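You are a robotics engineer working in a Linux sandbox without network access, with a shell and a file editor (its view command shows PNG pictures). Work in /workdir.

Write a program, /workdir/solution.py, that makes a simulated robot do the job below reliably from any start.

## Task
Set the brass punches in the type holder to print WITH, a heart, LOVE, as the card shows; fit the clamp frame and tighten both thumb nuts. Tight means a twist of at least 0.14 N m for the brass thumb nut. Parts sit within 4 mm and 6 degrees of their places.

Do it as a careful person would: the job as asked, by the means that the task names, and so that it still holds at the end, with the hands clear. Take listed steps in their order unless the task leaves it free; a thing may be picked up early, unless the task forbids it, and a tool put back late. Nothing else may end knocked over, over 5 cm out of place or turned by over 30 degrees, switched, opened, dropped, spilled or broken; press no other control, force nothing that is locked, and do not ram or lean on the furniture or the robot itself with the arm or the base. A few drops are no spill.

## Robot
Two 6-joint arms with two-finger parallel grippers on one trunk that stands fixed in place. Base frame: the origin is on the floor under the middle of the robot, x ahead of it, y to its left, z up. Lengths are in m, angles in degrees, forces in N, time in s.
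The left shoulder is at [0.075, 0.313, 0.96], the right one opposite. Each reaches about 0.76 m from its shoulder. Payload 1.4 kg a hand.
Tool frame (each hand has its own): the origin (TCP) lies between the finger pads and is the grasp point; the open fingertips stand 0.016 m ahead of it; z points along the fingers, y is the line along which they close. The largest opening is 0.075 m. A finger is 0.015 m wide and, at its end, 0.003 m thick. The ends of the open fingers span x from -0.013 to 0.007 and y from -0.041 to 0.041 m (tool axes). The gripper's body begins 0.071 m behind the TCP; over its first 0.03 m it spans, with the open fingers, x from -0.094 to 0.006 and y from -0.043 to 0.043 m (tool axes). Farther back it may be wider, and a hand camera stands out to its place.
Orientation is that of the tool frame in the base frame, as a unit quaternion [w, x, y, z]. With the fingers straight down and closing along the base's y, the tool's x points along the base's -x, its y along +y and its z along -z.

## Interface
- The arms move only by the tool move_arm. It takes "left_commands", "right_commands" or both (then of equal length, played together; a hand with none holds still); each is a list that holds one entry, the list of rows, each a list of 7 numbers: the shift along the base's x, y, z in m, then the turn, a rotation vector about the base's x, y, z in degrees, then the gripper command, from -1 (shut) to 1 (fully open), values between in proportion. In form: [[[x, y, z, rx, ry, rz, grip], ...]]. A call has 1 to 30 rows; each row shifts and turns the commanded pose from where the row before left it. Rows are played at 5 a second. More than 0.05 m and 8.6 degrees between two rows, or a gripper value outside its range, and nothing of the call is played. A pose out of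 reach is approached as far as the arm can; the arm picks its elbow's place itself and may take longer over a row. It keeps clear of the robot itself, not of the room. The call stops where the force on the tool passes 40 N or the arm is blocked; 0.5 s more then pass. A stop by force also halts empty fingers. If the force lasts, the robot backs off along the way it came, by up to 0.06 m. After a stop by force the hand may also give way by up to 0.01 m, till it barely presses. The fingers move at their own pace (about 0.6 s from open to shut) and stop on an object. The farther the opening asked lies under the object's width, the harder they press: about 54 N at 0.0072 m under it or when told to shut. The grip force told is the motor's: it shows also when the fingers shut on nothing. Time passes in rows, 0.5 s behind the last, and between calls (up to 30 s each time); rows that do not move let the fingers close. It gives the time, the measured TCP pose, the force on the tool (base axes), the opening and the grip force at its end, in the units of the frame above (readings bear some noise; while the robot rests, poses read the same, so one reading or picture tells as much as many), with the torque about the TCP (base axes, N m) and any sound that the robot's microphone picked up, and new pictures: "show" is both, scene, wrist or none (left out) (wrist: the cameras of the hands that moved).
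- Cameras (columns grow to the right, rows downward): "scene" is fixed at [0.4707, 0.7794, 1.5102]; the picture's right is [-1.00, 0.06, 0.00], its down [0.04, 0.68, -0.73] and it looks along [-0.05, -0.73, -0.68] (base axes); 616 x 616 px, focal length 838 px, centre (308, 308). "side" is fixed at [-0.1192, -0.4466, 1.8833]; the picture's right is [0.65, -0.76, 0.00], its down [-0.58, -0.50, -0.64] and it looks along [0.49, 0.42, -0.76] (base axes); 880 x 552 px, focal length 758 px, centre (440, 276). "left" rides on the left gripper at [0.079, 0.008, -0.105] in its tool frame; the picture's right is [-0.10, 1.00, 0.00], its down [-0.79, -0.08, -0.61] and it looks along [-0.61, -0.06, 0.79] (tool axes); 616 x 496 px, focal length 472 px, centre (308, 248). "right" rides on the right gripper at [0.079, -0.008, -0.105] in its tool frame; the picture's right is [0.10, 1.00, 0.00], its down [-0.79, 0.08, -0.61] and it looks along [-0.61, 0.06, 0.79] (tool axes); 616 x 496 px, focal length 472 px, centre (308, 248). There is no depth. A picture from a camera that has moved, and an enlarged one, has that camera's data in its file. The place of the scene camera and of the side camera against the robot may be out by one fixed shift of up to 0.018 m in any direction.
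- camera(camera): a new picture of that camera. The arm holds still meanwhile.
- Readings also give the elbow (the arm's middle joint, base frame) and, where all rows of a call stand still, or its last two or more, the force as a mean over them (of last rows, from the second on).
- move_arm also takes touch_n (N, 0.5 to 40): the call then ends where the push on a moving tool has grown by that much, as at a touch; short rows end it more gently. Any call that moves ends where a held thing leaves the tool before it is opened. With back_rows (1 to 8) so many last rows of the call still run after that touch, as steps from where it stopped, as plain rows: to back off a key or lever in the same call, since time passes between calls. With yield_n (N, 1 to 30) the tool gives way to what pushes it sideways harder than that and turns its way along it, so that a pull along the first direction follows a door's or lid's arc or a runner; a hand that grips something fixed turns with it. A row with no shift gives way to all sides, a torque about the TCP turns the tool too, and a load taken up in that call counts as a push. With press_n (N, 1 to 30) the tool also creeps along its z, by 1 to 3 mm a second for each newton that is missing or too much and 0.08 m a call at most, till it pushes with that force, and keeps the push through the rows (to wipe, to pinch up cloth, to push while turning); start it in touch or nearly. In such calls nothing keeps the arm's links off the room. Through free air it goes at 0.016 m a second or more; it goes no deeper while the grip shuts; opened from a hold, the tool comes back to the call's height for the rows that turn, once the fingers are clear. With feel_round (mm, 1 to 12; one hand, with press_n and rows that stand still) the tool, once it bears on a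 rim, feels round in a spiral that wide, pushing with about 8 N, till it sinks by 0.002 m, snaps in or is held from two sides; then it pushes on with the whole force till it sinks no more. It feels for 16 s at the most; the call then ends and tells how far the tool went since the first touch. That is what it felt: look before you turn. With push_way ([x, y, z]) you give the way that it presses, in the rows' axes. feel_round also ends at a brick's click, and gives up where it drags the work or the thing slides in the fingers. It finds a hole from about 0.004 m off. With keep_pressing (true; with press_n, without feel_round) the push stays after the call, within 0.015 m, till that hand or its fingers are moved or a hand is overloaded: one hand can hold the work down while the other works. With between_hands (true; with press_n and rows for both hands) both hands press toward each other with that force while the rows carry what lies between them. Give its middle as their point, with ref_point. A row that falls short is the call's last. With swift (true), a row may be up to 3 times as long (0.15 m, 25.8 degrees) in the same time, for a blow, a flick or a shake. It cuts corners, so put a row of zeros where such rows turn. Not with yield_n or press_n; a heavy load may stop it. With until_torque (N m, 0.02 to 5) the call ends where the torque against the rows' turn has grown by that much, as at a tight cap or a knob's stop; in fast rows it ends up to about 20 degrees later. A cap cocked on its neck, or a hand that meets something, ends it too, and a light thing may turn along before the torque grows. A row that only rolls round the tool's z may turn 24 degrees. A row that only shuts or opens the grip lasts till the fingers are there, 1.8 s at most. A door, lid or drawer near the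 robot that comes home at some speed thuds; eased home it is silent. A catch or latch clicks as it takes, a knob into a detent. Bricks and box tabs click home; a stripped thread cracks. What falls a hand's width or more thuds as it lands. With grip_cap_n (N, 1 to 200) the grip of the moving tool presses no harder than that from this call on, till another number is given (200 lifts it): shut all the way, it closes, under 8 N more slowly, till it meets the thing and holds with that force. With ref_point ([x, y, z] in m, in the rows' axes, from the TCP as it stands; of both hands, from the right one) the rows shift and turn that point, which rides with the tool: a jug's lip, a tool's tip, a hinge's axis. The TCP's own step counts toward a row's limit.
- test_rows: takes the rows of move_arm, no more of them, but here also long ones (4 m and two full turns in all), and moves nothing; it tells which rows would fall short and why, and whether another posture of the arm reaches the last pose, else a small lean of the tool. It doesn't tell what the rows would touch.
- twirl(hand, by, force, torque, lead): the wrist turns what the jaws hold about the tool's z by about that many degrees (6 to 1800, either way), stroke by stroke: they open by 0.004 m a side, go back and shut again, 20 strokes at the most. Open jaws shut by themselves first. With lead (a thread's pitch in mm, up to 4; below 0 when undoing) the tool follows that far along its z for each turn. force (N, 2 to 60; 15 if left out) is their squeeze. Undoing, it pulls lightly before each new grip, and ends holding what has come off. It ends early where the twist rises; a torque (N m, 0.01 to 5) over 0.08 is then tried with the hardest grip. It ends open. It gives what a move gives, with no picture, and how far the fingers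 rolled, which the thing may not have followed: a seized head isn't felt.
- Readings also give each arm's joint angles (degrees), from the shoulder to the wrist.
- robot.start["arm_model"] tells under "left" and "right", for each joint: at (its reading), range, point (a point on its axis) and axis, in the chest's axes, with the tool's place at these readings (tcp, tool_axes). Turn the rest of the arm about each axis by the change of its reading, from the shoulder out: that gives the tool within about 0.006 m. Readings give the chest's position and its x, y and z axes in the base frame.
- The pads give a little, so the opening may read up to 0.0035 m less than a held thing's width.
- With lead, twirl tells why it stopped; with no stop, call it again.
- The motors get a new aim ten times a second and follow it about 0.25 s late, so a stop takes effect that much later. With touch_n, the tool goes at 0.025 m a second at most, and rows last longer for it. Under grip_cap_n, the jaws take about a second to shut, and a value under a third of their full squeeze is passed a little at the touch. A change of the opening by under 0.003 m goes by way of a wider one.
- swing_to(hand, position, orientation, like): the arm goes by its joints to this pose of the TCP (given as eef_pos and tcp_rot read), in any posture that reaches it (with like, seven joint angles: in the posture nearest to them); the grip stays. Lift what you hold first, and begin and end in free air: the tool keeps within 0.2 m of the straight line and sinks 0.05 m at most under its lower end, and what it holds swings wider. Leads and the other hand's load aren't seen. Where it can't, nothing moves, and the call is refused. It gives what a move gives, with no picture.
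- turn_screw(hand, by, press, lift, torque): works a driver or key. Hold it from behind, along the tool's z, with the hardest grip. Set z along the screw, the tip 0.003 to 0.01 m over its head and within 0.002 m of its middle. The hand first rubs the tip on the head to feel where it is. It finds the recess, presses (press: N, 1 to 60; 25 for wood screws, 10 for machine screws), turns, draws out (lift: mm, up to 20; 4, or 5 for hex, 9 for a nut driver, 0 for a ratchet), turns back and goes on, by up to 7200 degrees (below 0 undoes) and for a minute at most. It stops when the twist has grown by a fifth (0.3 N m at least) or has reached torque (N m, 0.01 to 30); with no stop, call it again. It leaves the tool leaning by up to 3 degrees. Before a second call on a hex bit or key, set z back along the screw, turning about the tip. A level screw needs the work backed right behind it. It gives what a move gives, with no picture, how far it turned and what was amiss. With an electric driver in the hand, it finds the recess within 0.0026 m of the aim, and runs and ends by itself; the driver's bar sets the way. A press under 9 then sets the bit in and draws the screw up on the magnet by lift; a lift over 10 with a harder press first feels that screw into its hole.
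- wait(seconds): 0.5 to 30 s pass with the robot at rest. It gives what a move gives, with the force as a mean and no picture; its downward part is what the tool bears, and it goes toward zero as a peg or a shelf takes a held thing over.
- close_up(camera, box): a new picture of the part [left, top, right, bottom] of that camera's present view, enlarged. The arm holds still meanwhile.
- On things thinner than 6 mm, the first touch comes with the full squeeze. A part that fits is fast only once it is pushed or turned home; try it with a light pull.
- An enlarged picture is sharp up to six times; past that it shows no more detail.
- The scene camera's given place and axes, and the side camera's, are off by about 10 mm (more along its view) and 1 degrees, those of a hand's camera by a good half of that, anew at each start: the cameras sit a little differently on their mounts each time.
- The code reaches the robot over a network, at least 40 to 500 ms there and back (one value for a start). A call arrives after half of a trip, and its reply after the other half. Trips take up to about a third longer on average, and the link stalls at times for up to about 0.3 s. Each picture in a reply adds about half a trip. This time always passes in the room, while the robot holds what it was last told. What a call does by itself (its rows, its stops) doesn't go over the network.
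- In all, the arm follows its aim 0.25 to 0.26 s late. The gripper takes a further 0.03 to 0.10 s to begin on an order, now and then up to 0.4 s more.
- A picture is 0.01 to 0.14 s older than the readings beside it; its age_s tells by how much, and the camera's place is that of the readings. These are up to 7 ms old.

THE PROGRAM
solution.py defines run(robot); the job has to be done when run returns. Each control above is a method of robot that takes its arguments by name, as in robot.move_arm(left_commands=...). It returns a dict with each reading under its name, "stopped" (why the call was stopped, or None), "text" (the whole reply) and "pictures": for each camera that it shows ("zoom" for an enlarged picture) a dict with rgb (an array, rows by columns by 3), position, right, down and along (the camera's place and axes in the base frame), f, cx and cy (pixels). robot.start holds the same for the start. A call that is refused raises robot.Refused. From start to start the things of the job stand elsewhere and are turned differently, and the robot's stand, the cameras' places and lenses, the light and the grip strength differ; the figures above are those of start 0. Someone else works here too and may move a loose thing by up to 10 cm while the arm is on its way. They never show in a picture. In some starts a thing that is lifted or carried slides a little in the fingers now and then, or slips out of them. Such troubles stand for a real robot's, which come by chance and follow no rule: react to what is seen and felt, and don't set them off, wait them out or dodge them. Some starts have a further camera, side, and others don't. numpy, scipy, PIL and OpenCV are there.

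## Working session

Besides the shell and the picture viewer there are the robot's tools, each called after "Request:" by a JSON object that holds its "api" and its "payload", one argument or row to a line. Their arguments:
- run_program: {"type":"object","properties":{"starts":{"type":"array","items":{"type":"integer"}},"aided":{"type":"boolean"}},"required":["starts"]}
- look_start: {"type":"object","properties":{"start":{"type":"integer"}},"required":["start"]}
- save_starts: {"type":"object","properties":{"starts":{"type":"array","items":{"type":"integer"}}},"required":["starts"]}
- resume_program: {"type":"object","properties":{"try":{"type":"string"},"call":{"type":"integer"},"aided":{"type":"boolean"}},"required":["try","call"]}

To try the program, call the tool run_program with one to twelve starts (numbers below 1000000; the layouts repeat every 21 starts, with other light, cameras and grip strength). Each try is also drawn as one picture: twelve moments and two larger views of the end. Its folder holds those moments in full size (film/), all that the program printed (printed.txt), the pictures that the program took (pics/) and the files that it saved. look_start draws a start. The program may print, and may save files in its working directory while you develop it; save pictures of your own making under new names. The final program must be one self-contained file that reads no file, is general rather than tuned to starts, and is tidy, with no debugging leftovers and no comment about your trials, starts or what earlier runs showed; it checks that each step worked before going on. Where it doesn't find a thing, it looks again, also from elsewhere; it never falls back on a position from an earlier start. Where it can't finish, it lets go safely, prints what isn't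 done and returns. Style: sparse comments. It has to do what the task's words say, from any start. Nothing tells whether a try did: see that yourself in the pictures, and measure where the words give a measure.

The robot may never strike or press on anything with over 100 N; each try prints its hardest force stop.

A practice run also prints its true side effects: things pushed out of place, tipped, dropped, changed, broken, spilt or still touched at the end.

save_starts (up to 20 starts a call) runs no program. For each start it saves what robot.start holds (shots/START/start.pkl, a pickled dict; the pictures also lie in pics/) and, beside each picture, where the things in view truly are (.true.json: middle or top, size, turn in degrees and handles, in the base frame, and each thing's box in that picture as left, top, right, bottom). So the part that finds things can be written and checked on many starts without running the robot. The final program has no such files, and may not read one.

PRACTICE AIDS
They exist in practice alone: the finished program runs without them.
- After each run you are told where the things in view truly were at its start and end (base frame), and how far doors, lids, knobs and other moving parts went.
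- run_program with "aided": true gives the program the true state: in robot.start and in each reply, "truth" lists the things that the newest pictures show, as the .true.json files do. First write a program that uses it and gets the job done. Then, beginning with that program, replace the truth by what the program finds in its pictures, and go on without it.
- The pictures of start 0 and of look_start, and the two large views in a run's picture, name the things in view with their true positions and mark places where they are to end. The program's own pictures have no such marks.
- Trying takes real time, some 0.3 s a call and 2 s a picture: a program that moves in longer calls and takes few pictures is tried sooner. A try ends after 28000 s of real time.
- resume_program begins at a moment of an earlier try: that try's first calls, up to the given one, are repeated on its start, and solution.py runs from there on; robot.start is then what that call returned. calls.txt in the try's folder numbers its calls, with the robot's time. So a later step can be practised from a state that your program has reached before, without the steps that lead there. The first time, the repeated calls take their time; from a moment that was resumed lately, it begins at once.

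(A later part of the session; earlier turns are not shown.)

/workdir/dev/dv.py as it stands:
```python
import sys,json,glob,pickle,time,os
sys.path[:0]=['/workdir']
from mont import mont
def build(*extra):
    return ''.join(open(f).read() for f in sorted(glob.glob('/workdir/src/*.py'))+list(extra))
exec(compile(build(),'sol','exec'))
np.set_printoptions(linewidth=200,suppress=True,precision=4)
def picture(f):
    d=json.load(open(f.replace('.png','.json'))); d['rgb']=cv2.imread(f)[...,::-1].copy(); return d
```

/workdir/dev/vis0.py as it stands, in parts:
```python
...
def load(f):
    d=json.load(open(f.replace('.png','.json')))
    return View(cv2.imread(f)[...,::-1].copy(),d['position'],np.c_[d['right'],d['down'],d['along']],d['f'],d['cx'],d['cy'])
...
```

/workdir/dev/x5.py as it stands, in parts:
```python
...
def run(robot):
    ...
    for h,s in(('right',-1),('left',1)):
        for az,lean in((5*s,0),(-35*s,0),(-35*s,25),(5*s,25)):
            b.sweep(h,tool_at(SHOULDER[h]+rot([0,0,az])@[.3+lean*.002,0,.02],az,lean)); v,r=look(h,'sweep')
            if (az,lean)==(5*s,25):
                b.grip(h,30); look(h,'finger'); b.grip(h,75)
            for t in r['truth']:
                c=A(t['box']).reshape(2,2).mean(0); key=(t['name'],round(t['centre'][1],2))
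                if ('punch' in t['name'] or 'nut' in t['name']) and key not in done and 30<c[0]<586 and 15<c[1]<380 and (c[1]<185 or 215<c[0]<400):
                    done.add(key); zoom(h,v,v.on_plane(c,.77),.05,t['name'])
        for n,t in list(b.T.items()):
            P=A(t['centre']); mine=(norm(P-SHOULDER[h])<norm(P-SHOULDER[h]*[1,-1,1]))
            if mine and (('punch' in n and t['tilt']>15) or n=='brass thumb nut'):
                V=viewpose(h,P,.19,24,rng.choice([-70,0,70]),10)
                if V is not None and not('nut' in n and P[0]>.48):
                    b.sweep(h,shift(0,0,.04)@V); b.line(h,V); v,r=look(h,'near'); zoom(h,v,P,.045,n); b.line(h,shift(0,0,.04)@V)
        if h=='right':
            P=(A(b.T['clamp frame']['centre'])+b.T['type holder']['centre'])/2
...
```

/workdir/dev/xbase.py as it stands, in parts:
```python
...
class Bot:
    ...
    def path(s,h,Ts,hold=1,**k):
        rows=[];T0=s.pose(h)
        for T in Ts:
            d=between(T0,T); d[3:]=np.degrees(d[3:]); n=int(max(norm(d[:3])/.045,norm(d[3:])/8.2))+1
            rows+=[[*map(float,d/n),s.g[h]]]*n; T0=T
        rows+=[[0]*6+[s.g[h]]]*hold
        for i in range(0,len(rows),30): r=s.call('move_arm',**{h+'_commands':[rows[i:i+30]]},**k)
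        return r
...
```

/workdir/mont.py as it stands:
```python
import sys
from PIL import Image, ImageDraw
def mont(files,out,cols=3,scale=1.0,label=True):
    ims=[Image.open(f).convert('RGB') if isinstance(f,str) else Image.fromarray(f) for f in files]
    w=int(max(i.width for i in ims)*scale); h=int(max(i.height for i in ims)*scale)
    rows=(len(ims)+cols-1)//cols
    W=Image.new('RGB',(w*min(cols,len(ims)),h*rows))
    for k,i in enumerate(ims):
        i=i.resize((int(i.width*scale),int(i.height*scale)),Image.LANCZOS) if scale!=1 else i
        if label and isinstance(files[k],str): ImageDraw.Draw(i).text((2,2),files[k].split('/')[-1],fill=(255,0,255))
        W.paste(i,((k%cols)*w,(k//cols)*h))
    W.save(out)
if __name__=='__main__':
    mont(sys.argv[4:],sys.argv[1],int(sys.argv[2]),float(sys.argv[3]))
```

Request:
{"api": "run_program", "payload": {
  "starts": [0,2,4,5,7,10,11,13,15,17,19,20],
  "aided": true
}}

```text
start 0: the program crashed; ended at 6 s after 3 calls; force stops 0; side effects: none; picture: runs/009_start0/film.png
truly, at the start (base frame, m): type holder middle [0.653, -0.032, 0.775], turned -92.0 degrees; letter w punch middle [0.486, 0.035, 0.772], turned 25.0 degrees; letter i punch middle [0.543, 0.3, 0.764], turned 102.0 degrees; letter t punch middle [0.46, 0.216, 0.772], turned -91.0 degrees; letter h punch middle [0.495, 0.157, 0.783], turned 78.0 degrees; heart punch middle [0.686, 0.246, 0.772], turned -48.0 degrees; letter l punch middle [0.533, 0.344, 0.772], turned -162.0 degrees; letter o punch middle [0.682, 0.143, 0.772], turned -15.0 degrees; letter v punch middle [0.614, 0.34, 0.772], turned 82.0 degrees; letter e punch middle [0.451, 0.236, 0.766], turned -117.0 degrees; clamp frame middle [0.56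, -0.036, 0.774], turned -94.0 degrees; brass thumb nut middle [0.492, -0.052, 0.765], turned 175.0 degrees; brass thumb nut middle [0.489, -0.164, 0.765], turned -24.0 degrees; frame rest middle [0.56, -0.036, 0.766], turned -94.0 degrees; setting card middle [0.634, -0.247, 0.815], turned -95.0 degrees; letter n punch middle [0.568, 0.181, 0.78], turned -90.0 degrees
truly, at the end (base frame, m): type holder middle [0.653, -0.032, 0.775], turned -92.0 degrees; letter w punch middle [0.486, 0.035, 0.772], turned 25.0 degrees; letter i punch middle [0.543, 0.3, 0.764], turned 102.0 degrees; letter t punch middle [0.46, 0.216, 0.772], turned -91.0 degrees; letter h punch middle [0.495, 0.157, 0.783], turned 78.0 degrees; heart punch middle [0.686, 0.246, 0.772], turned -48.0 degrees; letter l punch middle [0.533, 0.344, 0.772], turned -162.0 degrees; letter o punch middle [0.682, 0.143, 0.772], turned -15.0 degrees; letter v punch middle [0.614, 0.34, 0.772], turned 82.0 degrees; letter e punch middle [0.451, 0.236, 0.766], turned -117.0 degrees; clamp frame middle [0.56, -0.036, 0.774], turned -94.0 degrees; brass thumb nut middle [0.492, -0.052, 0.765], turned 175.0 degrees; brass thumb nut middle [0.489, -0.164, 0.765], turned -24.0 degrees; type board middle [0.568, 0.2, 0.765], turned -90.0 degrees; setting card middle [0.634, -0.247, 0.815], turned -95.0 degrees; letter n punch middle [0.568, 0.181, 0.78], turned -90.0 degrees
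Traceback (most recent call last):
  File "solution.py", line 253, in run
    c=A(t['box']).reshape(2,2).mean(0); zoom('scene',v,v.on_plane(c,.77),.06,t['name'])
        ~^^^^^^^
KeyError: 'box'

start 2: the program crashed; ended at 6 s after 3 calls; force stops 0; side effects: none; picture: runs/009_start2/film.png
truly, at the start (base frame, m): type holder middle [0.568, -0.078, 0.775], turned -93.0 degrees; letter w punch middle [0.5, 0.245, 0.777], turned -153.0 degrees; letter i punch middle [0.516, 0.334, 0.772], turned 45.0 degrees; letter t punch middle [0.489, 0.135, 0.783], turned -179.0 degrees; letter h punch middle [0.434, 0.197, 0.783], turned -153.0 degrees; heart punch middle [0.43, 0.013, 0.772], turned 26.0 degrees; letter l punch middle [0.546, 0.069, 0.783], turned 61.0 degrees; letter o punch middle [0.637, -0.003, 0.772], turned 1.0 degrees; letter v punch middle [0.417, -0.04, 0.772], turned 120.0 degrees; letter e punch middle [0.596, 0.288, 0.772], turned -70.0 degrees; clamp frame middle [0.49, -0.078, 0.774], turned -94.0 degrees; brass thumb nut middle [0.421, -0.101, 0.765], turned -101.0 degrees; brass thumb nut middle [0.498, -0.24, 0.765], turned -164.0 degrees; frame rest middle [0.49, -0.078, 0.766], turned -94.0 degrees; setting card middle [0.582, -0.286, 0.815], turned -89.0 degrees; letter n punch middle [0.522, 0.129, 0.78], turned -90.0 degrees
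truly, at the end (base frame, m): type holder middle [0.568, -0.078, 0.775], turned -93.0 degrees; letter w punch middle [0.5, 0.245, 0.777], turned -153.0 degrees; letter i punch middle [0.516, 0.334, 0.772], turned 45.0 degrees; letter t punch middle [0.489, 0.135, 0.783], turned -179.0 degrees; letter h punch middle [0.434, 0.197, 0.783], turned -153.0 degrees; heart punch middle [0.43, 0.013, 0.772], turned 26.0 degrees; letter l punch middle [0.546, 0.069, 0.783], turned 61.0 degrees; letter o punch middle [0.637, -0.003, 0.772], turned 1.0 degrees; letter v punch middle [0.417, -0.04, 0.772], turned 120.0 degrees; letter e punch middle [0.596, 0.288, 0.772], turned -70.0 degrees; clamp frame middle [0.49, -0.078, 0.774], turned -94.0 degrees; brass thumb nut middle [0.421, -0.101, 0.765], turned -101.0 degrees; brass thumb nut middle [0.498, -0.24, 0.765], turned -164.0 degrees; setting card middle [0.582, -0.286, 0.815], turned -89.0 degrees; type board middle [0.522, 0.148, 0.765], turned -90.0 degrees; letter a punch middle [0.584, 0.204, 0.78], turned -90.0 degrees
Traceback (most recent call last):
  File "solution.py", line 253, in run
    c=A(t['box']).reshape(2,2).mean(0); zoom('scene',v,v.on_plane(c,.77),.06,t['name'])
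        ~^^^^^^^
KeyError: 'box'

start 4: the program crashed; ended at 4 s after 3 calls; force stops 0; side effects: none; picture: runs/009_start4/film.png
truly, at the start (base frame, m): type holder middle [0.546, -0.178, 0.775], turned -92.0 degrees; letter w punch middle [0.527, 0.233, 0.772], turned -75.0 degrees; letter i punch middle [0.488, 0.07, 0.783], turned -166.0 degrees; letter t punch middle [0.372, -0.16, 0.772], turned -25.0 degrees; letter h punch middle [0.394, 0.055, 0.783], turned -94.0 degrees; heart punch middle [0.368, 0.175, 0.772], turned -171.0 degrees; letter l punch middle [0.364, 0.224, 0.772], turned -164.0 degrees; letter o punch middle [0.364, -0.08, 0.772], turned -24.0 degrees; letter v punch middle [0.588, 0.04, 0.772], turned -51.0 degrees; letter e punch middle [0.365, -0.031, 0.777], turned 102.0 degrees; clamp frame middle [0.44, -0.173, 0.774], turned -81.0 degrees; brass thumb nut middle [0.377, -0.357, 0.765], turned -102.0 degrees; brass thumb nut middle [0.458, -0.328, 0.765], turned 176.0 degrees; frame rest middle [0.44, -0.173, 0.766], turned -81.0 degrees; setting card middle [0.544, -0.391, 0.815], turned -88.0 degrees; letter n punch middle [0.468, 0.031, 0.78], turned -90.0 degrees
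truly, at the end (base frame, m): type holder middle [0.546, -0.178, 0.775], turned -92.0 degrees; letter w punch middle [0.527, 0.233, 0.772], turned -75.0 degrees; letter i punch middle [0.488, 0.07, 0.783], turned -166.0 degrees; letter t punch middle [0.372, -0.16, 0.772], turned -25.0 degrees; letter h punch middle [0.394, 0.055, 0.783], turned -94.0 degrees; heart punch middle [0.368, 0.175, 0.772], turned -171.0 degrees; letter l punch middle [0.364, 0.224, 0.772], turned -164.0 degrees; letter o punch middle [0.364, -0.08, 0.772], turned -24.0 degrees; letter v punch middle [0.588, 0.04, 0.772], turned -51.0 degrees; letter e punch middle [0.365, -0.031, 0.777], turned 102.0 degrees; clamp frame middle [0.44, -0.173, 0.774], turned -81.0 degrees; brass thumb nut middle [0.377, -0.357, 0.765], turned -102.0 degrees; brass thumb nut middle [0.458, -0.328, 0.765], turned 176.0 degrees; setting card middle [0.544, -0.391, 0.815], turned -88.0 degrees; frame rest middle [0.44, -0.173, 0.766], turned -81.0 degrees
Traceback (most recent call last):
  File "solution.py", line 253, in run
    c=A(t['box']).reshape(2,2).mean(0); zoom('scene',v,v.on_plane(c,.77),.06,t['name'])
        ~^^^^^^^
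KeyError: 'box'

start 5: the program crashed; ended at 5 s after 3 calls; force stops 0; side effects: none; picture: runs/009_start5/film.png
truly, at the start (base frame, m): type holder middle [0.64, -0.122, 0.775], turned -104.0 degrees; letter w punch middle [0.555, 0.215, 0.772], turned -97.0 degrees; letter i punch middle [0.689, 0.157, 0.772], turned -142.0 degrees; letter t punch middle [0.441, 0.208, 0.772], turned 21.0 degrees; letter h punch middle [0.655, 0.228, 0.772], turned -157.0 degrees; heart punch middle [0.601, 0.041, 0.783], turned -178.0 degrees; letter l punch middle [0.533, 0.149, 0.783], turned -142.0 degrees; letter o punch middle [0.589, 0.298, 0.772], turned 172.0 degrees; letter v punch middle [0.465, 0.261, 0.772], turned -39.0 degrees; letter e punch middle [0.465, 0.098, 0.766], turned 179.0 degrees; clamp frame middle [0.526, -0.114, 0.774], turned -88.0 degrees; brass thumb nut middle [0.466, -0.097, 0.765], turned 149.0 degrees; brass thumb nut middle [0.511, -0.262, 0.765], turned 171.0 degrees; frame rest middle [0.526, -0.114, 0.766], turned -88.0 degrees; letter n punch middle [0.568, 0.081, 0.78], turned -90.0 degrees; setting card middle [0.626, -0.335, 0.815], turned -82.0 degrees
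truly, at the end (base frame, m): type holder middle [0.64, -0.122, 0.775], turned -104.0 degrees; letter w punch middle [0.555, 0.215, 0.772], turned -97.0 degrees; letter i punch middle [0.689, 0.157, 0.772], turned -142.0 degrees; letter t punch middle [0.441, 0.208, 0.772], turned 21.0 degrees; letter h punch middle [0.655, 0.228, 0.772], turned -157.0 degrees; heart punch middle [0.601, 0.041, 0.783], turned -178.0 degrees; letter l punch middle [0.533, 0.149, 0.783], turned -142.0 degrees; letter o punch middle [0.589, 0.298, 0.772], turned 172.0 degrees; letter v punch middle [0.465, 0.261, 0.772], turned -39.0 degrees; letter e punch middle [0.465, 0.098, 0.766], turned 179.0 degrees; clamp frame middle [0.526, -0.114, 0.774], turned -88.0 degrees; brass thumb nut middle [0.466, -0.097, 0.765], turned 149.0 degrees; brass thumb nut middle [0.511, -0.262, 0.765], turned 171.0 degrees; setting card middle [0.626, -0.335, 0.815], turned -82.0 degrees
Traceback (most recent call last):
  File "solution.py", line 253, in run
    c=A(t['box']).reshape(2,2).mean(0); zoom('scene',v,v.on_plane(c,.77),.06,t['name'])
        ~^^^^^^^
KeyError: 'box'

start 7: the program crashed; ended at 6 s after 3 calls; force stops 0; side effects: none; picture: runs/009_start7/film.png
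truly, at the start (base frame, m): type holder middle [0.564, -0.137, 0.775], turned -95.0 degrees; letter w punch middle [0.434, 0.075, 0.783], turned -176.0 degrees; letter i punch middle [0.467, 0.213, 0.772], turned 75.0 degrees; letter t punch middle [0.415, -0.041, 0.772], turned -74.0 degrees; letter h punch middle [0.57, -0.003, 0.768], turned 114.0 degrees; heart punch middle [0.627, -0.062, 0.772], turned -153.0 degrees; letter l punch middle [0.416, 0.204, 0.766], turned 94.0 degrees; letter o punch middle [0.447, 0.139, 0.782], turned 54.0 degrees; letter v punch middle [0.607, 0.243, 0.772], turned 33.0 degrees; letter e punch middle [0.511, 0.245, 0.772], turned -156.0 degrees; clamp frame middle [0.483, -0.123, 0.774], turned -93.0 degrees; brass thumb nut middle [0.416, -0.093, 0.765], turned -24.0 degrees; brass thumb nut middle [0.431, -0.394, 0.765], turned -77.0 degrees; frame rest middle [0.483, -0.123, 0.766], turned -93.0 degrees; setting card middle [0.59, -0.344, 0.815], turned -90.0 degrees; letter n punch middle [0.518, 0.078, 0.78], turned -89.0 degrees
truly, at the end (base frame, m): type holder middle [0.564, -0.137, 0.775], turned -95.0 degrees; letter w punch middle [0.434, 0.075, 0.783], turned -176.0 degrees; letter i punch middle [0.467, 0.213, 0.772], turned 75.0 degrees; letter t punch middle [0.415, -0.041, 0.772], turned -74.0 degrees; letter h punch middle [0.57, -0.003, 0.768], turned 114.0 degrees; heart punch middle [0.627, -0.062, 0.772], turned -153.0 degrees; letter l punch middle [0.416, 0.204, 0.766], turned 94.0 degrees; letter o punch middle [0.447, 0.139, 0.782], turned 54.0 degrees; letter v punch middle [0.607, 0.243, 0.772], turned 33.0 degrees; letter e punch middle [0.511, 0.245, 0.772], turned -156.0 degrees;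 clamp frame middle [0.483, -0.123, 0.774], turned -93.0 degrees; brass thumb nut middle [0.416, -0.093, 0.765], turned -24.0 degrees; brass thumb nut middle [0.431, -0.394, 0.765], turned -77.0 degrees; setting card middle [0.59, -0.344, 0.815], turned -90.0 degrees; frame rest middle [0.483, -0.123, 0.766], turned -93.0 degrees
Traceback (most recent call last):
  File "solution.py", line 253, in run
    c=A(t['box']).reshape(2,2).mean(0); zoom('scene',v,v.on_plane(c,.77),.06,t['name'])
        ~^^^^^^^
KeyError: 'box'

start 10: the program crashed; ended at 6 s after 3 calls; force stops 0; side effects: none; picture: runs/009_start10/film.png
truly, at the start (base frame, m): type holder middle [0.519, -0.069, 0.775], turned -90.0 degrees; letter w punch middle [0.515, 0.3, 0.772], turned 101.0 degrees; letter i punch middle [0.562, 0.288, 0.772], turned -13.0 degrees; letter t punch middle [0.589, -0.02, 0.772], turned -15.0 degrees; letter h punch middle [0.447, 0.089, 0.783], turned 118.0 degrees; heart punch middle [0.354, 0.078, 0.772], turned -128.0 degrees; letter l punch middle [0.426, 0.251, 0.772], turned -169.0 degrees; letter o punch middle [0.342, 0.175, 0.771], turned 88.0 degrees; letter v punch middle [0.407, 0.293, 0.772], turned -93.0 degrees; letter e punch middle [0.467, 0.275, 0.772], turned -49.0 degrees; clamp frame middle [0.442, -0.081, 0.774], turned -91.0 degrees; brass thumb nut middle [0.372, -0.07, 0.765], turned -41.0 degrees; brass thumb nut middle [0.388, -0.27, 0.765], turned 169.0 degrees; frame rest middle [0.442, -0.081, 0.766], turned -91.0 degrees; letter n punch middle [0.468, 0.131, 0.78], turned -90.0 degrees; type board middle [0.468, 0.15, 0.765], turned -90.0 degrees
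truly, at the end (base frame, m): type holder middle [0.519, -0.069, 0.775], turned -90.0 degrees; letter w punch middle [0.515, 0.3, 0.772], turned 101.0 degrees; letter i punch middle [0.562, 0.288, 0.772], turned -13.0 degrees; letter t punch middle [0.589, -0.02, 0.772], turned -15.0 degrees; letter h punch middle [0.447, 0.089, 0.783], turned 118.0 degrees; heart punch middle [0.354, 0.078, 0.772], turned -128.0 degrees; letter l punch middle [0.426, 0.251, 0.772], turned -169.0 degrees; letter o punch middle [0.342, 0.175, 0.771], turned 88.0 degrees; letter v punch middle [0.407, 0.293, 0.772], turned -93.0 degrees; letter e punch middle [0.467, 0.275, 0.772], turned -49.0 degrees; clamp frame middle [0.442, -0.081, 0.774], turned -91.0 degrees; brass thumb nut middle [0.372, -0.07, 0.765], turned -41.0 degrees; brass thumb nut middle [0.388, -0.27, 0.765], turned 169.0 degrees; setting card middle [0.531, -0.293, 0.815], turned -90.0 degrees; letter a punch middle [0.53, 0.207, 0.78], turned -90.0 degrees; type board middle [0.468, 0.15, 0.765], turned -90.0 degrees
Traceback (most recent call last):
  File "solution.py", line 253, in run
    c=A(t['box']).reshape(2,2).mean(0); zoom('scene',v,v.on_plane(c,.77),.06,t['name'])
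        ~^^^^^^^
KeyError: 'box'

start 11: the program crashed; ended at 6 s after 3 calls; force stops 0; side effects: none; picture: runs/009_start11/film.png
truly, at the start (base frame, m): type holder middle [0.546, 0.013, 0.775], turned -91.0 degrees; letter w punch middle [0.433, 0.381, 0.772], turned -120.0 degrees; letter i punch middle [0.422, 0.301, 0.783], turned -98.0 degrees; letter t punch middle [0.577, 0.39, 0.772], turned -21.0 degrees; letter h punch middle [0.399, 0.041, 0.772], turned 74.0 degrees; heart punch middle [0.346, 0.204, 0.768], turned 150.0 degrees; letter l punch middle [0.55, 0.435, 0.772], turned -15.0 degrees; letter o punch middle [0.589, 0.218, 0.772], turned -55.0 degrees; letter v punch middle [0.366, 0.362, 0.772], turned 41.0 degrees; letter e punch middle [0.35, 0.104, 0.772], turned 140.0 degrees; clamp frame middle [0.472, 0.015, 0.774], turned -87.0 degrees; brass thumb nut middle [0.347, 0.05, 0.765], turned 58.0 degrees; brass thumb nut middle [0.44, -0.182, 0.765], turned -68.0 degrees; letter n punch middle [0.468, 0.231, 0.78], turned -90.0 degrees; frame rest middle [0.472, 0.015, 0.766], turned -87.0 degrees; type board middle [0.468, 0.25, 0.765], turned -90.0 degrees
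truly, at the end (base frame, m): type holder middle [0.546, 0.013, 0.775], turned -91.0 degrees; letter w punch middle [0.433, 0.381, 0.772], turned -120.0 degrees; letter i punch middle [0.422, 0.301, 0.783], turned -98.0 degrees; letter t punch middle [0.577, 0.39, 0.772], turned -21.0 degrees; letter h punch middle [0.399, 0.041, 0.772], turned 74.0 degrees; heart punch middle [0.346, 0.204, 0.768], turned 150.0 degrees; letter l punch middle [0.55, 0.435, 0.772], turned -15.0 degrees; letter o punch middle [0.589, 0.218, 0.772], turned -55.0 degrees; letter v punch middle [0.366, 0.362, 0.772], turned 41.0 degrees; letter e punch middle [0.35, 0.104, 0.772], turned 140.0 degrees; clamp frame middle [0.472, 0.015, 0.774], turned -87.0 degrees; brass thumb nut middle [0.347, 0.05, 0.765], turned 58.0 degrees; brass thumb nut middle [0.44, -0.182, 0.765], turned -68.0 degrees; type board middle [0.468, 0.25, 0.765], turned -90.0 degrees; letter n punch middle [0.468, 0.231, 0.78], turned -90.0 degrees; letter a punch middle [0.53, 0.307, 0.78], turned -90.0 degrees
Traceback (most recent call last):
  File "solution.py", line 253, in run
    c=A(t['box']).reshape(2,2).mean(0); zoom('scene',v,v.on_plane(c,.77),.06,t['name'])
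        ~^^^^^^^
KeyError: 'box'

start 13: the program crashed; ended at 7 s after 3 calls; force stops 0; side effects: none; picture: runs/009_start13/film.png
truly, at the start (base frame, m): type holder middle [0.476, -0.079, 0.775], turned -99.0 degrees; letter w punch middle [0.322, 0.084, 0.783], turned -147.0 degrees; letter i punch middle [0.421, 0.303, 0.772], turned 44.0 degrees; letter t punch middle [0.341, 0.326, 0.772], turned 21.0 degrees; letter h punch middle [0.329, 0.032, 0.772], turned -53.0 degrees; heart punch middle [0.527, 0.134, 0.772], turned -1.0 degrees; letter l punch middle [0.466, 0.245, 0.777], turned 20.0 degrees; letter o punch middle [0.522, 0.063, 0.769], turned -167.0 degrees; letter v punch middle [0.41, 0.26, 0.767], turned 72.0 degrees; letter e punch middle [0.536, 0.234, 0.772], turned -87.0 degrees; clamp frame middle [0.388, -0.078, 0.774], turned -91.0 degrees; brass thumb nut middle [0.365, -0.271, 0.765], turned 67.0 degrees; brass thumb nut middle [0.33, -0.341, 0.765], turned 73.0 degrees; frame rest middle [0.388, -0.078, 0.766], turned -91.0 degrees; letter n punch middle [0.404, 0.134, 0.78], turned -94.0 degrees; type board middle [0.405, 0.153, 0.765], turned -94.0 degrees
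truly, at the end (base frame, m): type holder middle [0.476, -0.079, 0.775], turned -99.0 degrees; letter w punch middle [0.322, 0.084, 0.783], turned -147.0 degrees; letter i punch middle [0.421, 0.303, 0.772], turned 44.0 degrees; letter t punch middle [0.341, 0.326, 0.772], turned 21.0 degrees; letter h punch middle [0.329, 0.032, 0.772], turned -53.0 degrees; heart punch middle [0.527, 0.134, 0.772], turned -1.0 degrees; letter l punch middle [0.466, 0.245, 0.777], turned 20.0 degrees; letter o punch middle [0.522, 0.063, 0.769], turned -167.0 degrees; letter v punch middle [0.41, 0.26, 0.767], turned 72.0 degrees; letter e punch middle [0.536, 0.234, 0.772], turned -87.0 degrees; clamp frame middle [0.388, -0.078, 0.774], turned -91.0 degrees; brass thumb nut middle [0.365, -0.271, 0.765], turned 67.0 degrees; brass thumb nut middle [0.33, -0.341, 0.765], turned 73.0 degrees; setting card middle [0.497, -0.295, 0.815], turned -84.0 degrees; letter a punch middle [0.471, 0.205, 0.78], turned -94.0 degrees; type board middle [0.405, 0.153, 0.765], turned -94.0 degrees
Traceback (most recent call last):
  File "solution.py", line 253, in run
    c=A(t['box']).reshape(2,2).mean(0); zoom('scene',v,v.on_plane(c,.77),.06,t['name'])
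        ~^^^^^^^
KeyError: 'box'

start 15: the program crashed; ended at 5 s after 3 calls; force stops 0; side effects: none; picture: runs/009_start15/film.png
truly, at the start (base frame, m): type holder middle [0.567, -0.125, 0.775], turned -94.0 degrees; letter w punch middle [0.4, 0.16, 0.771], turned -15.0 degrees; letter i punch middle [0.458, 0.25, 0.772], turned -108.0 degrees; letter t punch middle [0.417, 0.001, 0.772], turned 35.0 degrees; letter h punch middle [0.633, 0.034, 0.772], turned -74.0 degrees; heart punch middle [0.416, 0.083, 0.778], turned -114.0 degrees; letter l punch middle [0.42, -0.045, 0.772], turned -137.0 degrees; letter o punch middle [0.527, 0.262, 0.772], turned -15.0 degrees; letter v punch middle [0.569, 0.211, 0.772], turned 12.0 degrees; letter e punch middle [0.416, 0.198, 0.766], turned -56.0 degrees; clamp frame middle [0.482, -0.115, 0.774], turned -88.0 degrees; brass thumb nut middle [0.478, -0.357, 0.765], turned 80.0 degrees; brass thumb nut middle [0.421, -0.242, 0.765], turned 38.0 degrees; frame rest middle [0.482, -0.115, 0.766], turned -88.0 degrees; letter n punch middle [0.518, 0.081, 0.78], turned -90.0 degrees; type board middle [0.518, 0.1, 0.765], turned -90.0 degrees
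truly, at the end (base frame, m): type holder middle [0.567, -0.125, 0.775], turned -94.0 degrees; letter w punch middle [0.4, 0.16, 0.771], turned -15.0 degrees; letter i punch middle [0.458, 0.25, 0.772], turned -108.0 degrees; letter t punch middle [0.417, 0.001, 0.772], turned 35.0 degrees; letter h punch middle [0.633, 0.034, 0.772], turned -74.0 degrees; heart punch middle [0.416, 0.083, 0.778], turned -114.0 degrees; letter l punch middle [0.42, -0.045, 0.772], turned -137.0 degrees; letter o punch middle [0.527, 0.262, 0.772], turned -15.0 degrees; letter v punch middle [0.569, 0.211, 0.772], turned 12.0 degrees; letter e punch middle [0.416, 0.198, 0.766], turned -56.0 degrees; clamp frame middle [0.482, -0.115, 0.774], turned -88.0 degrees; brass thumb nut middle [0.478, -0.357, 0.765], turned 80.0 degrees; brass thumb nut middle [0.421, -0.242, 0.765], turned 38.0 degrees; setting card middle [0.596, -0.349, 0.815], turned -92.0 degrees; frame rest middle [0.482, -0.115, 0.766], turned -88.0 degrees
Traceback (most recent call last):
  File "solution.py", line 253, in run
    c=A(t['box']).reshape(2,2).mean(0); zoom('scene',v,v.on_plane(c,.77),.06,t['name'])
        ~^^^^^^^
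KeyError: 'box'

start 17: the program crashed; ended at 5 s after 3 calls; force stops 0; side effects: none; picture: runs/009_start17/film.png
truly, at the start (base frame, m): type holder middle [0.639, -0.186, 0.775], turned -86.0 degrees; letter w punch middle [0.47, 0.175, 0.772], turned 164.0 degrees; letter i punch middle [0.461, -0.118, 0.772], turned -138.0 degrees; letter t punch middle [0.551, 0.155, 0.772], turned 157.0 degrees; letter h punch middle [0.603, 0.204, 0.772], turned -121.0 degrees; heart punch middle [0.467, -0.066, 0.772], turned -79.0 degrees; letter l punch middle [0.455, 0.068, 0.772], turned 179.0 degrees; letter o punch middle [0.686, 0.085, 0.772], turned -32.0 degrees; letter v punch middle [0.451, -0.012, 0.767], turned 91.0 degrees; letter e punch middle [0.63, 0.069, 0.78], turned -90.0 degrees; clamp frame middle [0.537, -0.169, 0.774], turned -96.0 degrees; brass thumb nut middle [0.506, -0.334, 0.765], turned 8.0 degrees; brass thumb nut middle [0.475, -0.425, 0.765], turned -144.0 degrees; frame rest middle [0.537, -0.169, 0.766], turned -96.0 degrees; letter n punch middle [0.568, 0.031, 0.78], turned -90.0 degrees; setting card middle [0.623, -0.399, 0.815], turned -92.0 degrees
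truly, at the end (base frame, m): type holder middle [0.639, -0.186, 0.775], turned -86.0 degrees; letter w punch middle [0.47, 0.175, 0.772], turned 164.0 degrees; letter i punch middle [0.461, -0.118, 0.772], turned -138.0 degrees; letter t punch middle [0.551, 0.155, 0.772], turned 157.0 degrees; letter h punch middle [0.603, 0.204, 0.772], turned -121.0 degrees; heart punch middle [0.467, -0.066, 0.772], turned -79.0 degrees; letter l punch middle [0.455, 0.068, 0.772], turned 179.0 degrees; letter o punch middle [0.686, 0.085, 0.772], turned -32.0 degrees; letter v punch middle [0.451, -0.012, 0.767], turned 91.0 degrees; letter e punch middle [0.63, 0.069, 0.78], turned -90.0 degrees; clamp frame middle [0.537, -0.169, 0.774], turned -96.0 degrees; brass thumb nut middle [0.506, -0.334, 0.765], turned 8.0 degrees; brass thumb nut middle [0.475, -0.425, 0.765], turned -144.0 degrees; setting card middle [0.623, -0.399, 0.815], turned -92.0 degrees; frame rest middle [0.537, -0.169, 0.766], turned -96.0 degrees
Traceback (most recent call last):
  File "solution.py", line 253, in run
    c=A(t['box']).reshape(2,2).mean(0); zoom('scene',v,v.on_plane(c,.77),.06,t['name'])
        ~^^^^^^^
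KeyError: 'box'

start 19: the program crashed; ended at 6 s after 3 calls; force stops 0; side effects: none; picture: runs/009_start19/film.png
truly, at the start (base frame, m): type holder middle [0.53, -0.022, 0.775], turned -90.0 degrees; letter w punch middle [0.581, 0.015, 0.772], turned 93.0 degrees; letter i punch middle [0.37, 0.332, 0.772], turned 63.0 degrees; letter t punch middle [0.481, 0.056, 0.772], turned -142.0 degrees; letter h punch middle [0.48, -0.031, 0.772], turned 173.0 degrees; heart punch middle [0.604, 0.115, 0.768], turned -175.0 degrees; letter l punch middle [0.384, 0.245, 0.777], turned 53.0 degrees; letter o punch middle [0.488, 0.246, 0.78], turned 162.0 degrees; letter v punch middle [0.372, 0.064, 0.772], turned 78.0 degrees; letter e punch middle [0.369, 0.01, 0.772], turned 41.0 degrees; clamp frame middle [0.43, -0.022, 0.774], turned -90.0 degrees; brass thumb nut middle [0.343, -0.04, 0.765], turned 54.0 degrees; brass thumb nut middle [0.422, -0.217, 0.765], turned 26.0 degrees; letter n punch middle [0.481, 0.184, 0.78], turned -98.0 degrees; frame rest middle [0.43, -0.022, 0.766], turned -90.0 degrees; type board middle [0.483, 0.203, 0.765], turned -98.0 degrees
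truly, at the end (base frame, m): type holder middle [0.53, -0.022, 0.775], turned -90.0 degrees; letter w punch middle [0.581, 0.015, 0.772], turned 93.0 degrees; letter i punch middle [0.37, 0.332, 0.772], turned 63.0 degrees; letter t punch middle [0.481, 0.056, 0.772], turned -142.0 degrees; letter h punch middle [0.48, -0.031, 0.772], turned 173.0 degrees; heart punch middle [0.604, 0.115, 0.768], turned -175.0 degrees; letter l punch middle [0.384, 0.245, 0.777], turned 53.0 degrees; letter o punch middle [0.488, 0.246, 0.78], turned 162.0 degrees; letter v punch middle [0.372, 0.064, 0.772], turned 78.0 degrees; letter e punch middle [0.369, 0.01, 0.772], turned 41.0 degrees; clamp frame middle [0.43, -0.022, 0.774], turned -90.0 degrees; brass thumb nut middle [0.343, -0.04, 0.765], turned 54.0 degrees; brass thumb nut middle [0.422, -0.217, 0.765], turned 26.0 degrees; setting card middle [0.5, -0.235, 0.815], turned -95.0 degrees; type board middle [0.483, 0.203, 0.765], turned -98.0 degrees; letter n punch middle [0.481, 0.184, 0.78], turned -98.0 degrees
Traceback (most recent call last):
  File "solution.py", line 253, in run
    c=A(t['box']).reshape(2,2).mean(0); zoom('scene',v,v.on_plane(c,.77),.06,t['name'])
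        ~^^^^^^^
KeyError: 'box'

start 20: the program crashed; ended at 6 s after 3 calls; force stops 0; side effects: none; picture: runs/009_start20/film.png
truly, at the start (base frame, m): type holder middle [0.561, 0.015, 0.775], turned -92.0 degrees; letter w punch middle [0.351, 0.263, 0.772], turned -40.0 degrees; letter i punch middle [0.58, 0.162, 0.772], turned 47.0 degrees; letter t punch middle [0.363, 0.357, 0.767], turned 90.0 degrees; letter h punch middle [0.446, 0.399, 0.772], turned 137.0 degrees; heart punch middle [0.578, 0.379, 0.772], turned 11.0 degrees; letter l punch middle [0.396, 0.42, 0.772], turned -10.0 degrees; letter o punch middle [0.504, 0.17, 0.783], turned -125.0 degrees; letter v punch middle [0.589, 0.266, 0.772], turned -11.0 degrees; letter e punch middle [0.437, 0.144, 0.766], turned 99.0 degrees; clamp frame middle [0.454, 0.01, 0.774], turned -92.0 degrees; brass thumb nut middle [0.397, -0.116, 0.765], turned -44.0 degrees; brass thumb nut middle [0.387, -0.022, 0.765], turned 77.0 degrees; letter n punch middle [0.468, 0.231, 0.78], turned -90.0 degrees; type board middle [0.468, 0.25, 0.765], turned -90.0 degrees; frame rest middle [0.454, 0.01, 0.766], turned -92.0 degrees
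truly, at the end (base frame, m): type holder middle [0.561, 0.015, 0.775], turned -92.0 degrees; letter w punch middle [0.351, 0.263, 0.772], turned -40.0 degrees; letter i punch middle [0.58, 0.162, 0.772], turned 47.0 degrees; letter t punch middle [0.363, 0.357, 0.767], turned 90.0 degrees; letter h punch middle [0.446, 0.399, 0.772], turned 137.0 degrees; heart punch middle [0.578, 0.379, 0.772], turned 11.0 degrees; letter l punch middle [0.396, 0.42, 0.772], turned -10.0 degrees; letter o punch middle [0.504, 0.17, 0.783], turned -125.0 degrees; letter v punch middle [0.589, 0.266, 0.772], turned -11.0 degrees; letter e punch middle [0.437, 0.144, 0.766], turned 99.0 degrees; clamp frame middle [0.454, 0.01, 0.774], turned -92.0 degrees; brass thumb nut middle [0.397, -0.116, 0.765], turned -44.0 degrees; brass thumb nut middle [0.387, -0.022, 0.765], turned 77.0 degrees; type board middle [0.468, 0.25, 0.765], turned -90.0 degrees; letter n punch middle [0.468, 0.231, 0.78], turned -90.0 degrees; letter a punch middle [0.53, 0.307, 0.78], turned -90.0 degrees
Traceback (most recent call last):
  File "solution.py", line 253, in run
    c=A(t['box']).reshape(2,2).mean(0); zoom('scene',v,v.on_plane(c,.77),.06,t['name'])
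        ~^^^^^^^
KeyError: 'box'
```

```bash
cd /workdir && rm -rf runs/009_* && sed -i "s/c=A(t\['box'\]).reshape(2,2).mean(0)/c=v.project(A(t['centre']))/; s/v.on_plane(c,.77),.06,/v.on_plane(c,.77),.075,/; s/v.on_plane(c,.77),.05,/v.on_plane(c,.77),.055,/" dev/x5.py && cat src/a_geom.py src/b_view.py dev/xbase.py dev/x5.py > solution.py
```

```text
(no output)
```

Request:
{"api": "run_program", "payload": {
  "starts": [13],
  "aided": true
}}

```text
start 13: the program ran to its end; ended at 78 s after 63 calls; force stops 0; side effects: none; picture: runs/010_start13/film.png
truly, at the start (base frame, m): type holder middle [0.476, -0.079, 0.775], turned -99.0 degrees; letter w punch middle [0.322, 0.084, 0.783], turned -147.0 degrees; letter i punch middle [0.421, 0.303, 0.772], turned 44.0 degrees; letter t punch middle [0.341, 0.326, 0.772], turned 21.0 degrees; letter h punch middle [0.329, 0.032, 0.772], turned -53.0 degrees; heart punch middle [0.527, 0.134, 0.772], turned -1.0 degrees; letter l punch middle [0.466, 0.245, 0.777], turned 20.0 degrees; letter o punch middle [0.522, 0.063, 0.769], turned -167.0 degrees; letter v punch middle [0.41, 0.26, 0.767], turned 72.0 degrees; letter e punch middle [0.536, 0.234, 0.772], turned -87.0 degrees; clamp frame middle [0.388, -0.078, 0.774], turned -91.0 degrees; brass thumb nut middle [0.365, -0.271, 0.765], turned 67.0 degrees; brass thumb nut middle [0.33, -0.341, 0.765], turned 73.0 degrees; frame rest middle [0.388, -0.078, 0.766], turned -91.0 degrees; letter n punch middle [0.404, 0.134, 0.78], turned -94.0 degrees; type board middle [0.405, 0.153, 0.765], turned -94.0 degrees
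truly, at the end (base frame, m): type holder middle [0.476, -0.079, 0.775], turned -99.0 degrees; letter w punch middle [0.322, 0.084, 0.783], turned -147.0 degrees; letter i punch middle [0.421, 0.303, 0.772], turned 44.0 degrees; letter t punch middle [0.341, 0.326, 0.772], turned 21.0 degrees; letter h punch middle [0.329, 0.032, 0.772], turned -53.0 degrees; heart punch middle [0.527, 0.134, 0.772], turned -1.0 degrees; letter l punch middle [0.466, 0.245, 0.777], turned 20.0 degrees; letter o punch middle [0.522, 0.063, 0.769], turned -167.0 degrees; letter v punch middle [0.41, 0.26, 0.767], turned 72.0 degrees; letter e punch middle [0.536, 0.234, 0.772], turned -87.0 degrees; clamp frame middle [0.388, -0.078, 0.774], turned -91.0 degrees; brass thumb nut middle [0.365, -0.271, 0.765], turned 67.0 degrees; brass thumb nut middle [0.33, -0.341, 0.765], turned 73.0 degrees; setting card middle [0.497, -0.295, 0.815], turned -84.0 degrees; letter a punch middle [0.471, 0.205, 0.78], turned -94.0 degrees; type board middle [0.405, 0.153, 0.765], turned -94.0 degrees
unreachable left [-27.  72.  14.  84.  -0.   0.]
```

```bash
cd /workdir && cat >> dev/dv.py <<'E'
def dataset(run):
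    "list of dict(file,cam,tag,reading,truth) for runs made with dev/x5.py"
    log=pickle.load(open(run+'/log.pkl','rb')); S={k:(c,t) for k,c,t in log[-1][1]}
    fs=[f for f in sorted(glob.glob(run+'/pics/*.png')) if '/000_' not in f]; out=[]; T={}; last=None
    for c in log[:-1]:
        for t in c[2].get('truth',[]): T[(t['name'],round(t['centre'][1],2) if 'nut' in t['name'] else 0)]=t
    for k,c in enumerate(log[:-1]):
        if 'left_eef_pos' in c[2]: last=c[2]
        if k in S: out.append(dict(file=fs[len(out)],cam=S[k][0],tag=S[k][1],reading=last,zoom=c[0]=='close_up'))
    return out,list(T.values())
E
python - <<'E'
import sys; sys.path.insert(0,'dev')
from dv import *
D,T=dataset('runs/010_start13'); print([(d['file'][-12:],d['tag']) for d in D],len(T))
mont([d['file'] for d in D if d['tag'] in('sweep','bars','finger')],'v/a.png',4,.7)
E
```

```text
[('04_scene.png', 'scene'), ('005_zoom.png', 'letter t punch'), ('006_zoom.png', 'letter l punch'), ('007_zoom.png', 'letter o punch'), ('008_zoom.png', 'letter v punch'), ('10_right.png', 'sweep'), ('011_zoom.png', 'brass thumb nut'), ('14_right.png', 'sweep'), ('015_zoom.png', 'heart punch'), ('016_zoom.png', 'letter o punch'), ('18_right.png', 'sweep'), ('019_zoom.png', 'letter w punch'), ('020_zoom.png', 'letter n punch'), ('23_right.png', 'sweep'), ('25_right.png', 'finger'), ('30_right.png', 'near'), ('031_zoom.png', 'brass thumb nut'), ('35_right.png', 'bars'), ('036_zoom.png', 'bars'), ('040_left.png', 'sweep'), ('041_zoom.png', 'letter i punch'), ('042_zoom.png', 'letter v punch'), ('044_left.png', 'sweep'), ('045_zoom.png', 'letter h punch'), ('048_left.png', 'sweep'), ('050_left.png', 'sweep'), ('052_left.png', 'finger'), ('055_zoom.png', 'letter e punch'), ('059_left.png', 'near'), ('060_zoom.png',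 'letter l punch'), ('065_left.png', 'near'), ('066_zoom.png', 'letter o punch'), ('071_left.png', 'near'), ('072_zoom.png', 'letter v punch')] 21
```

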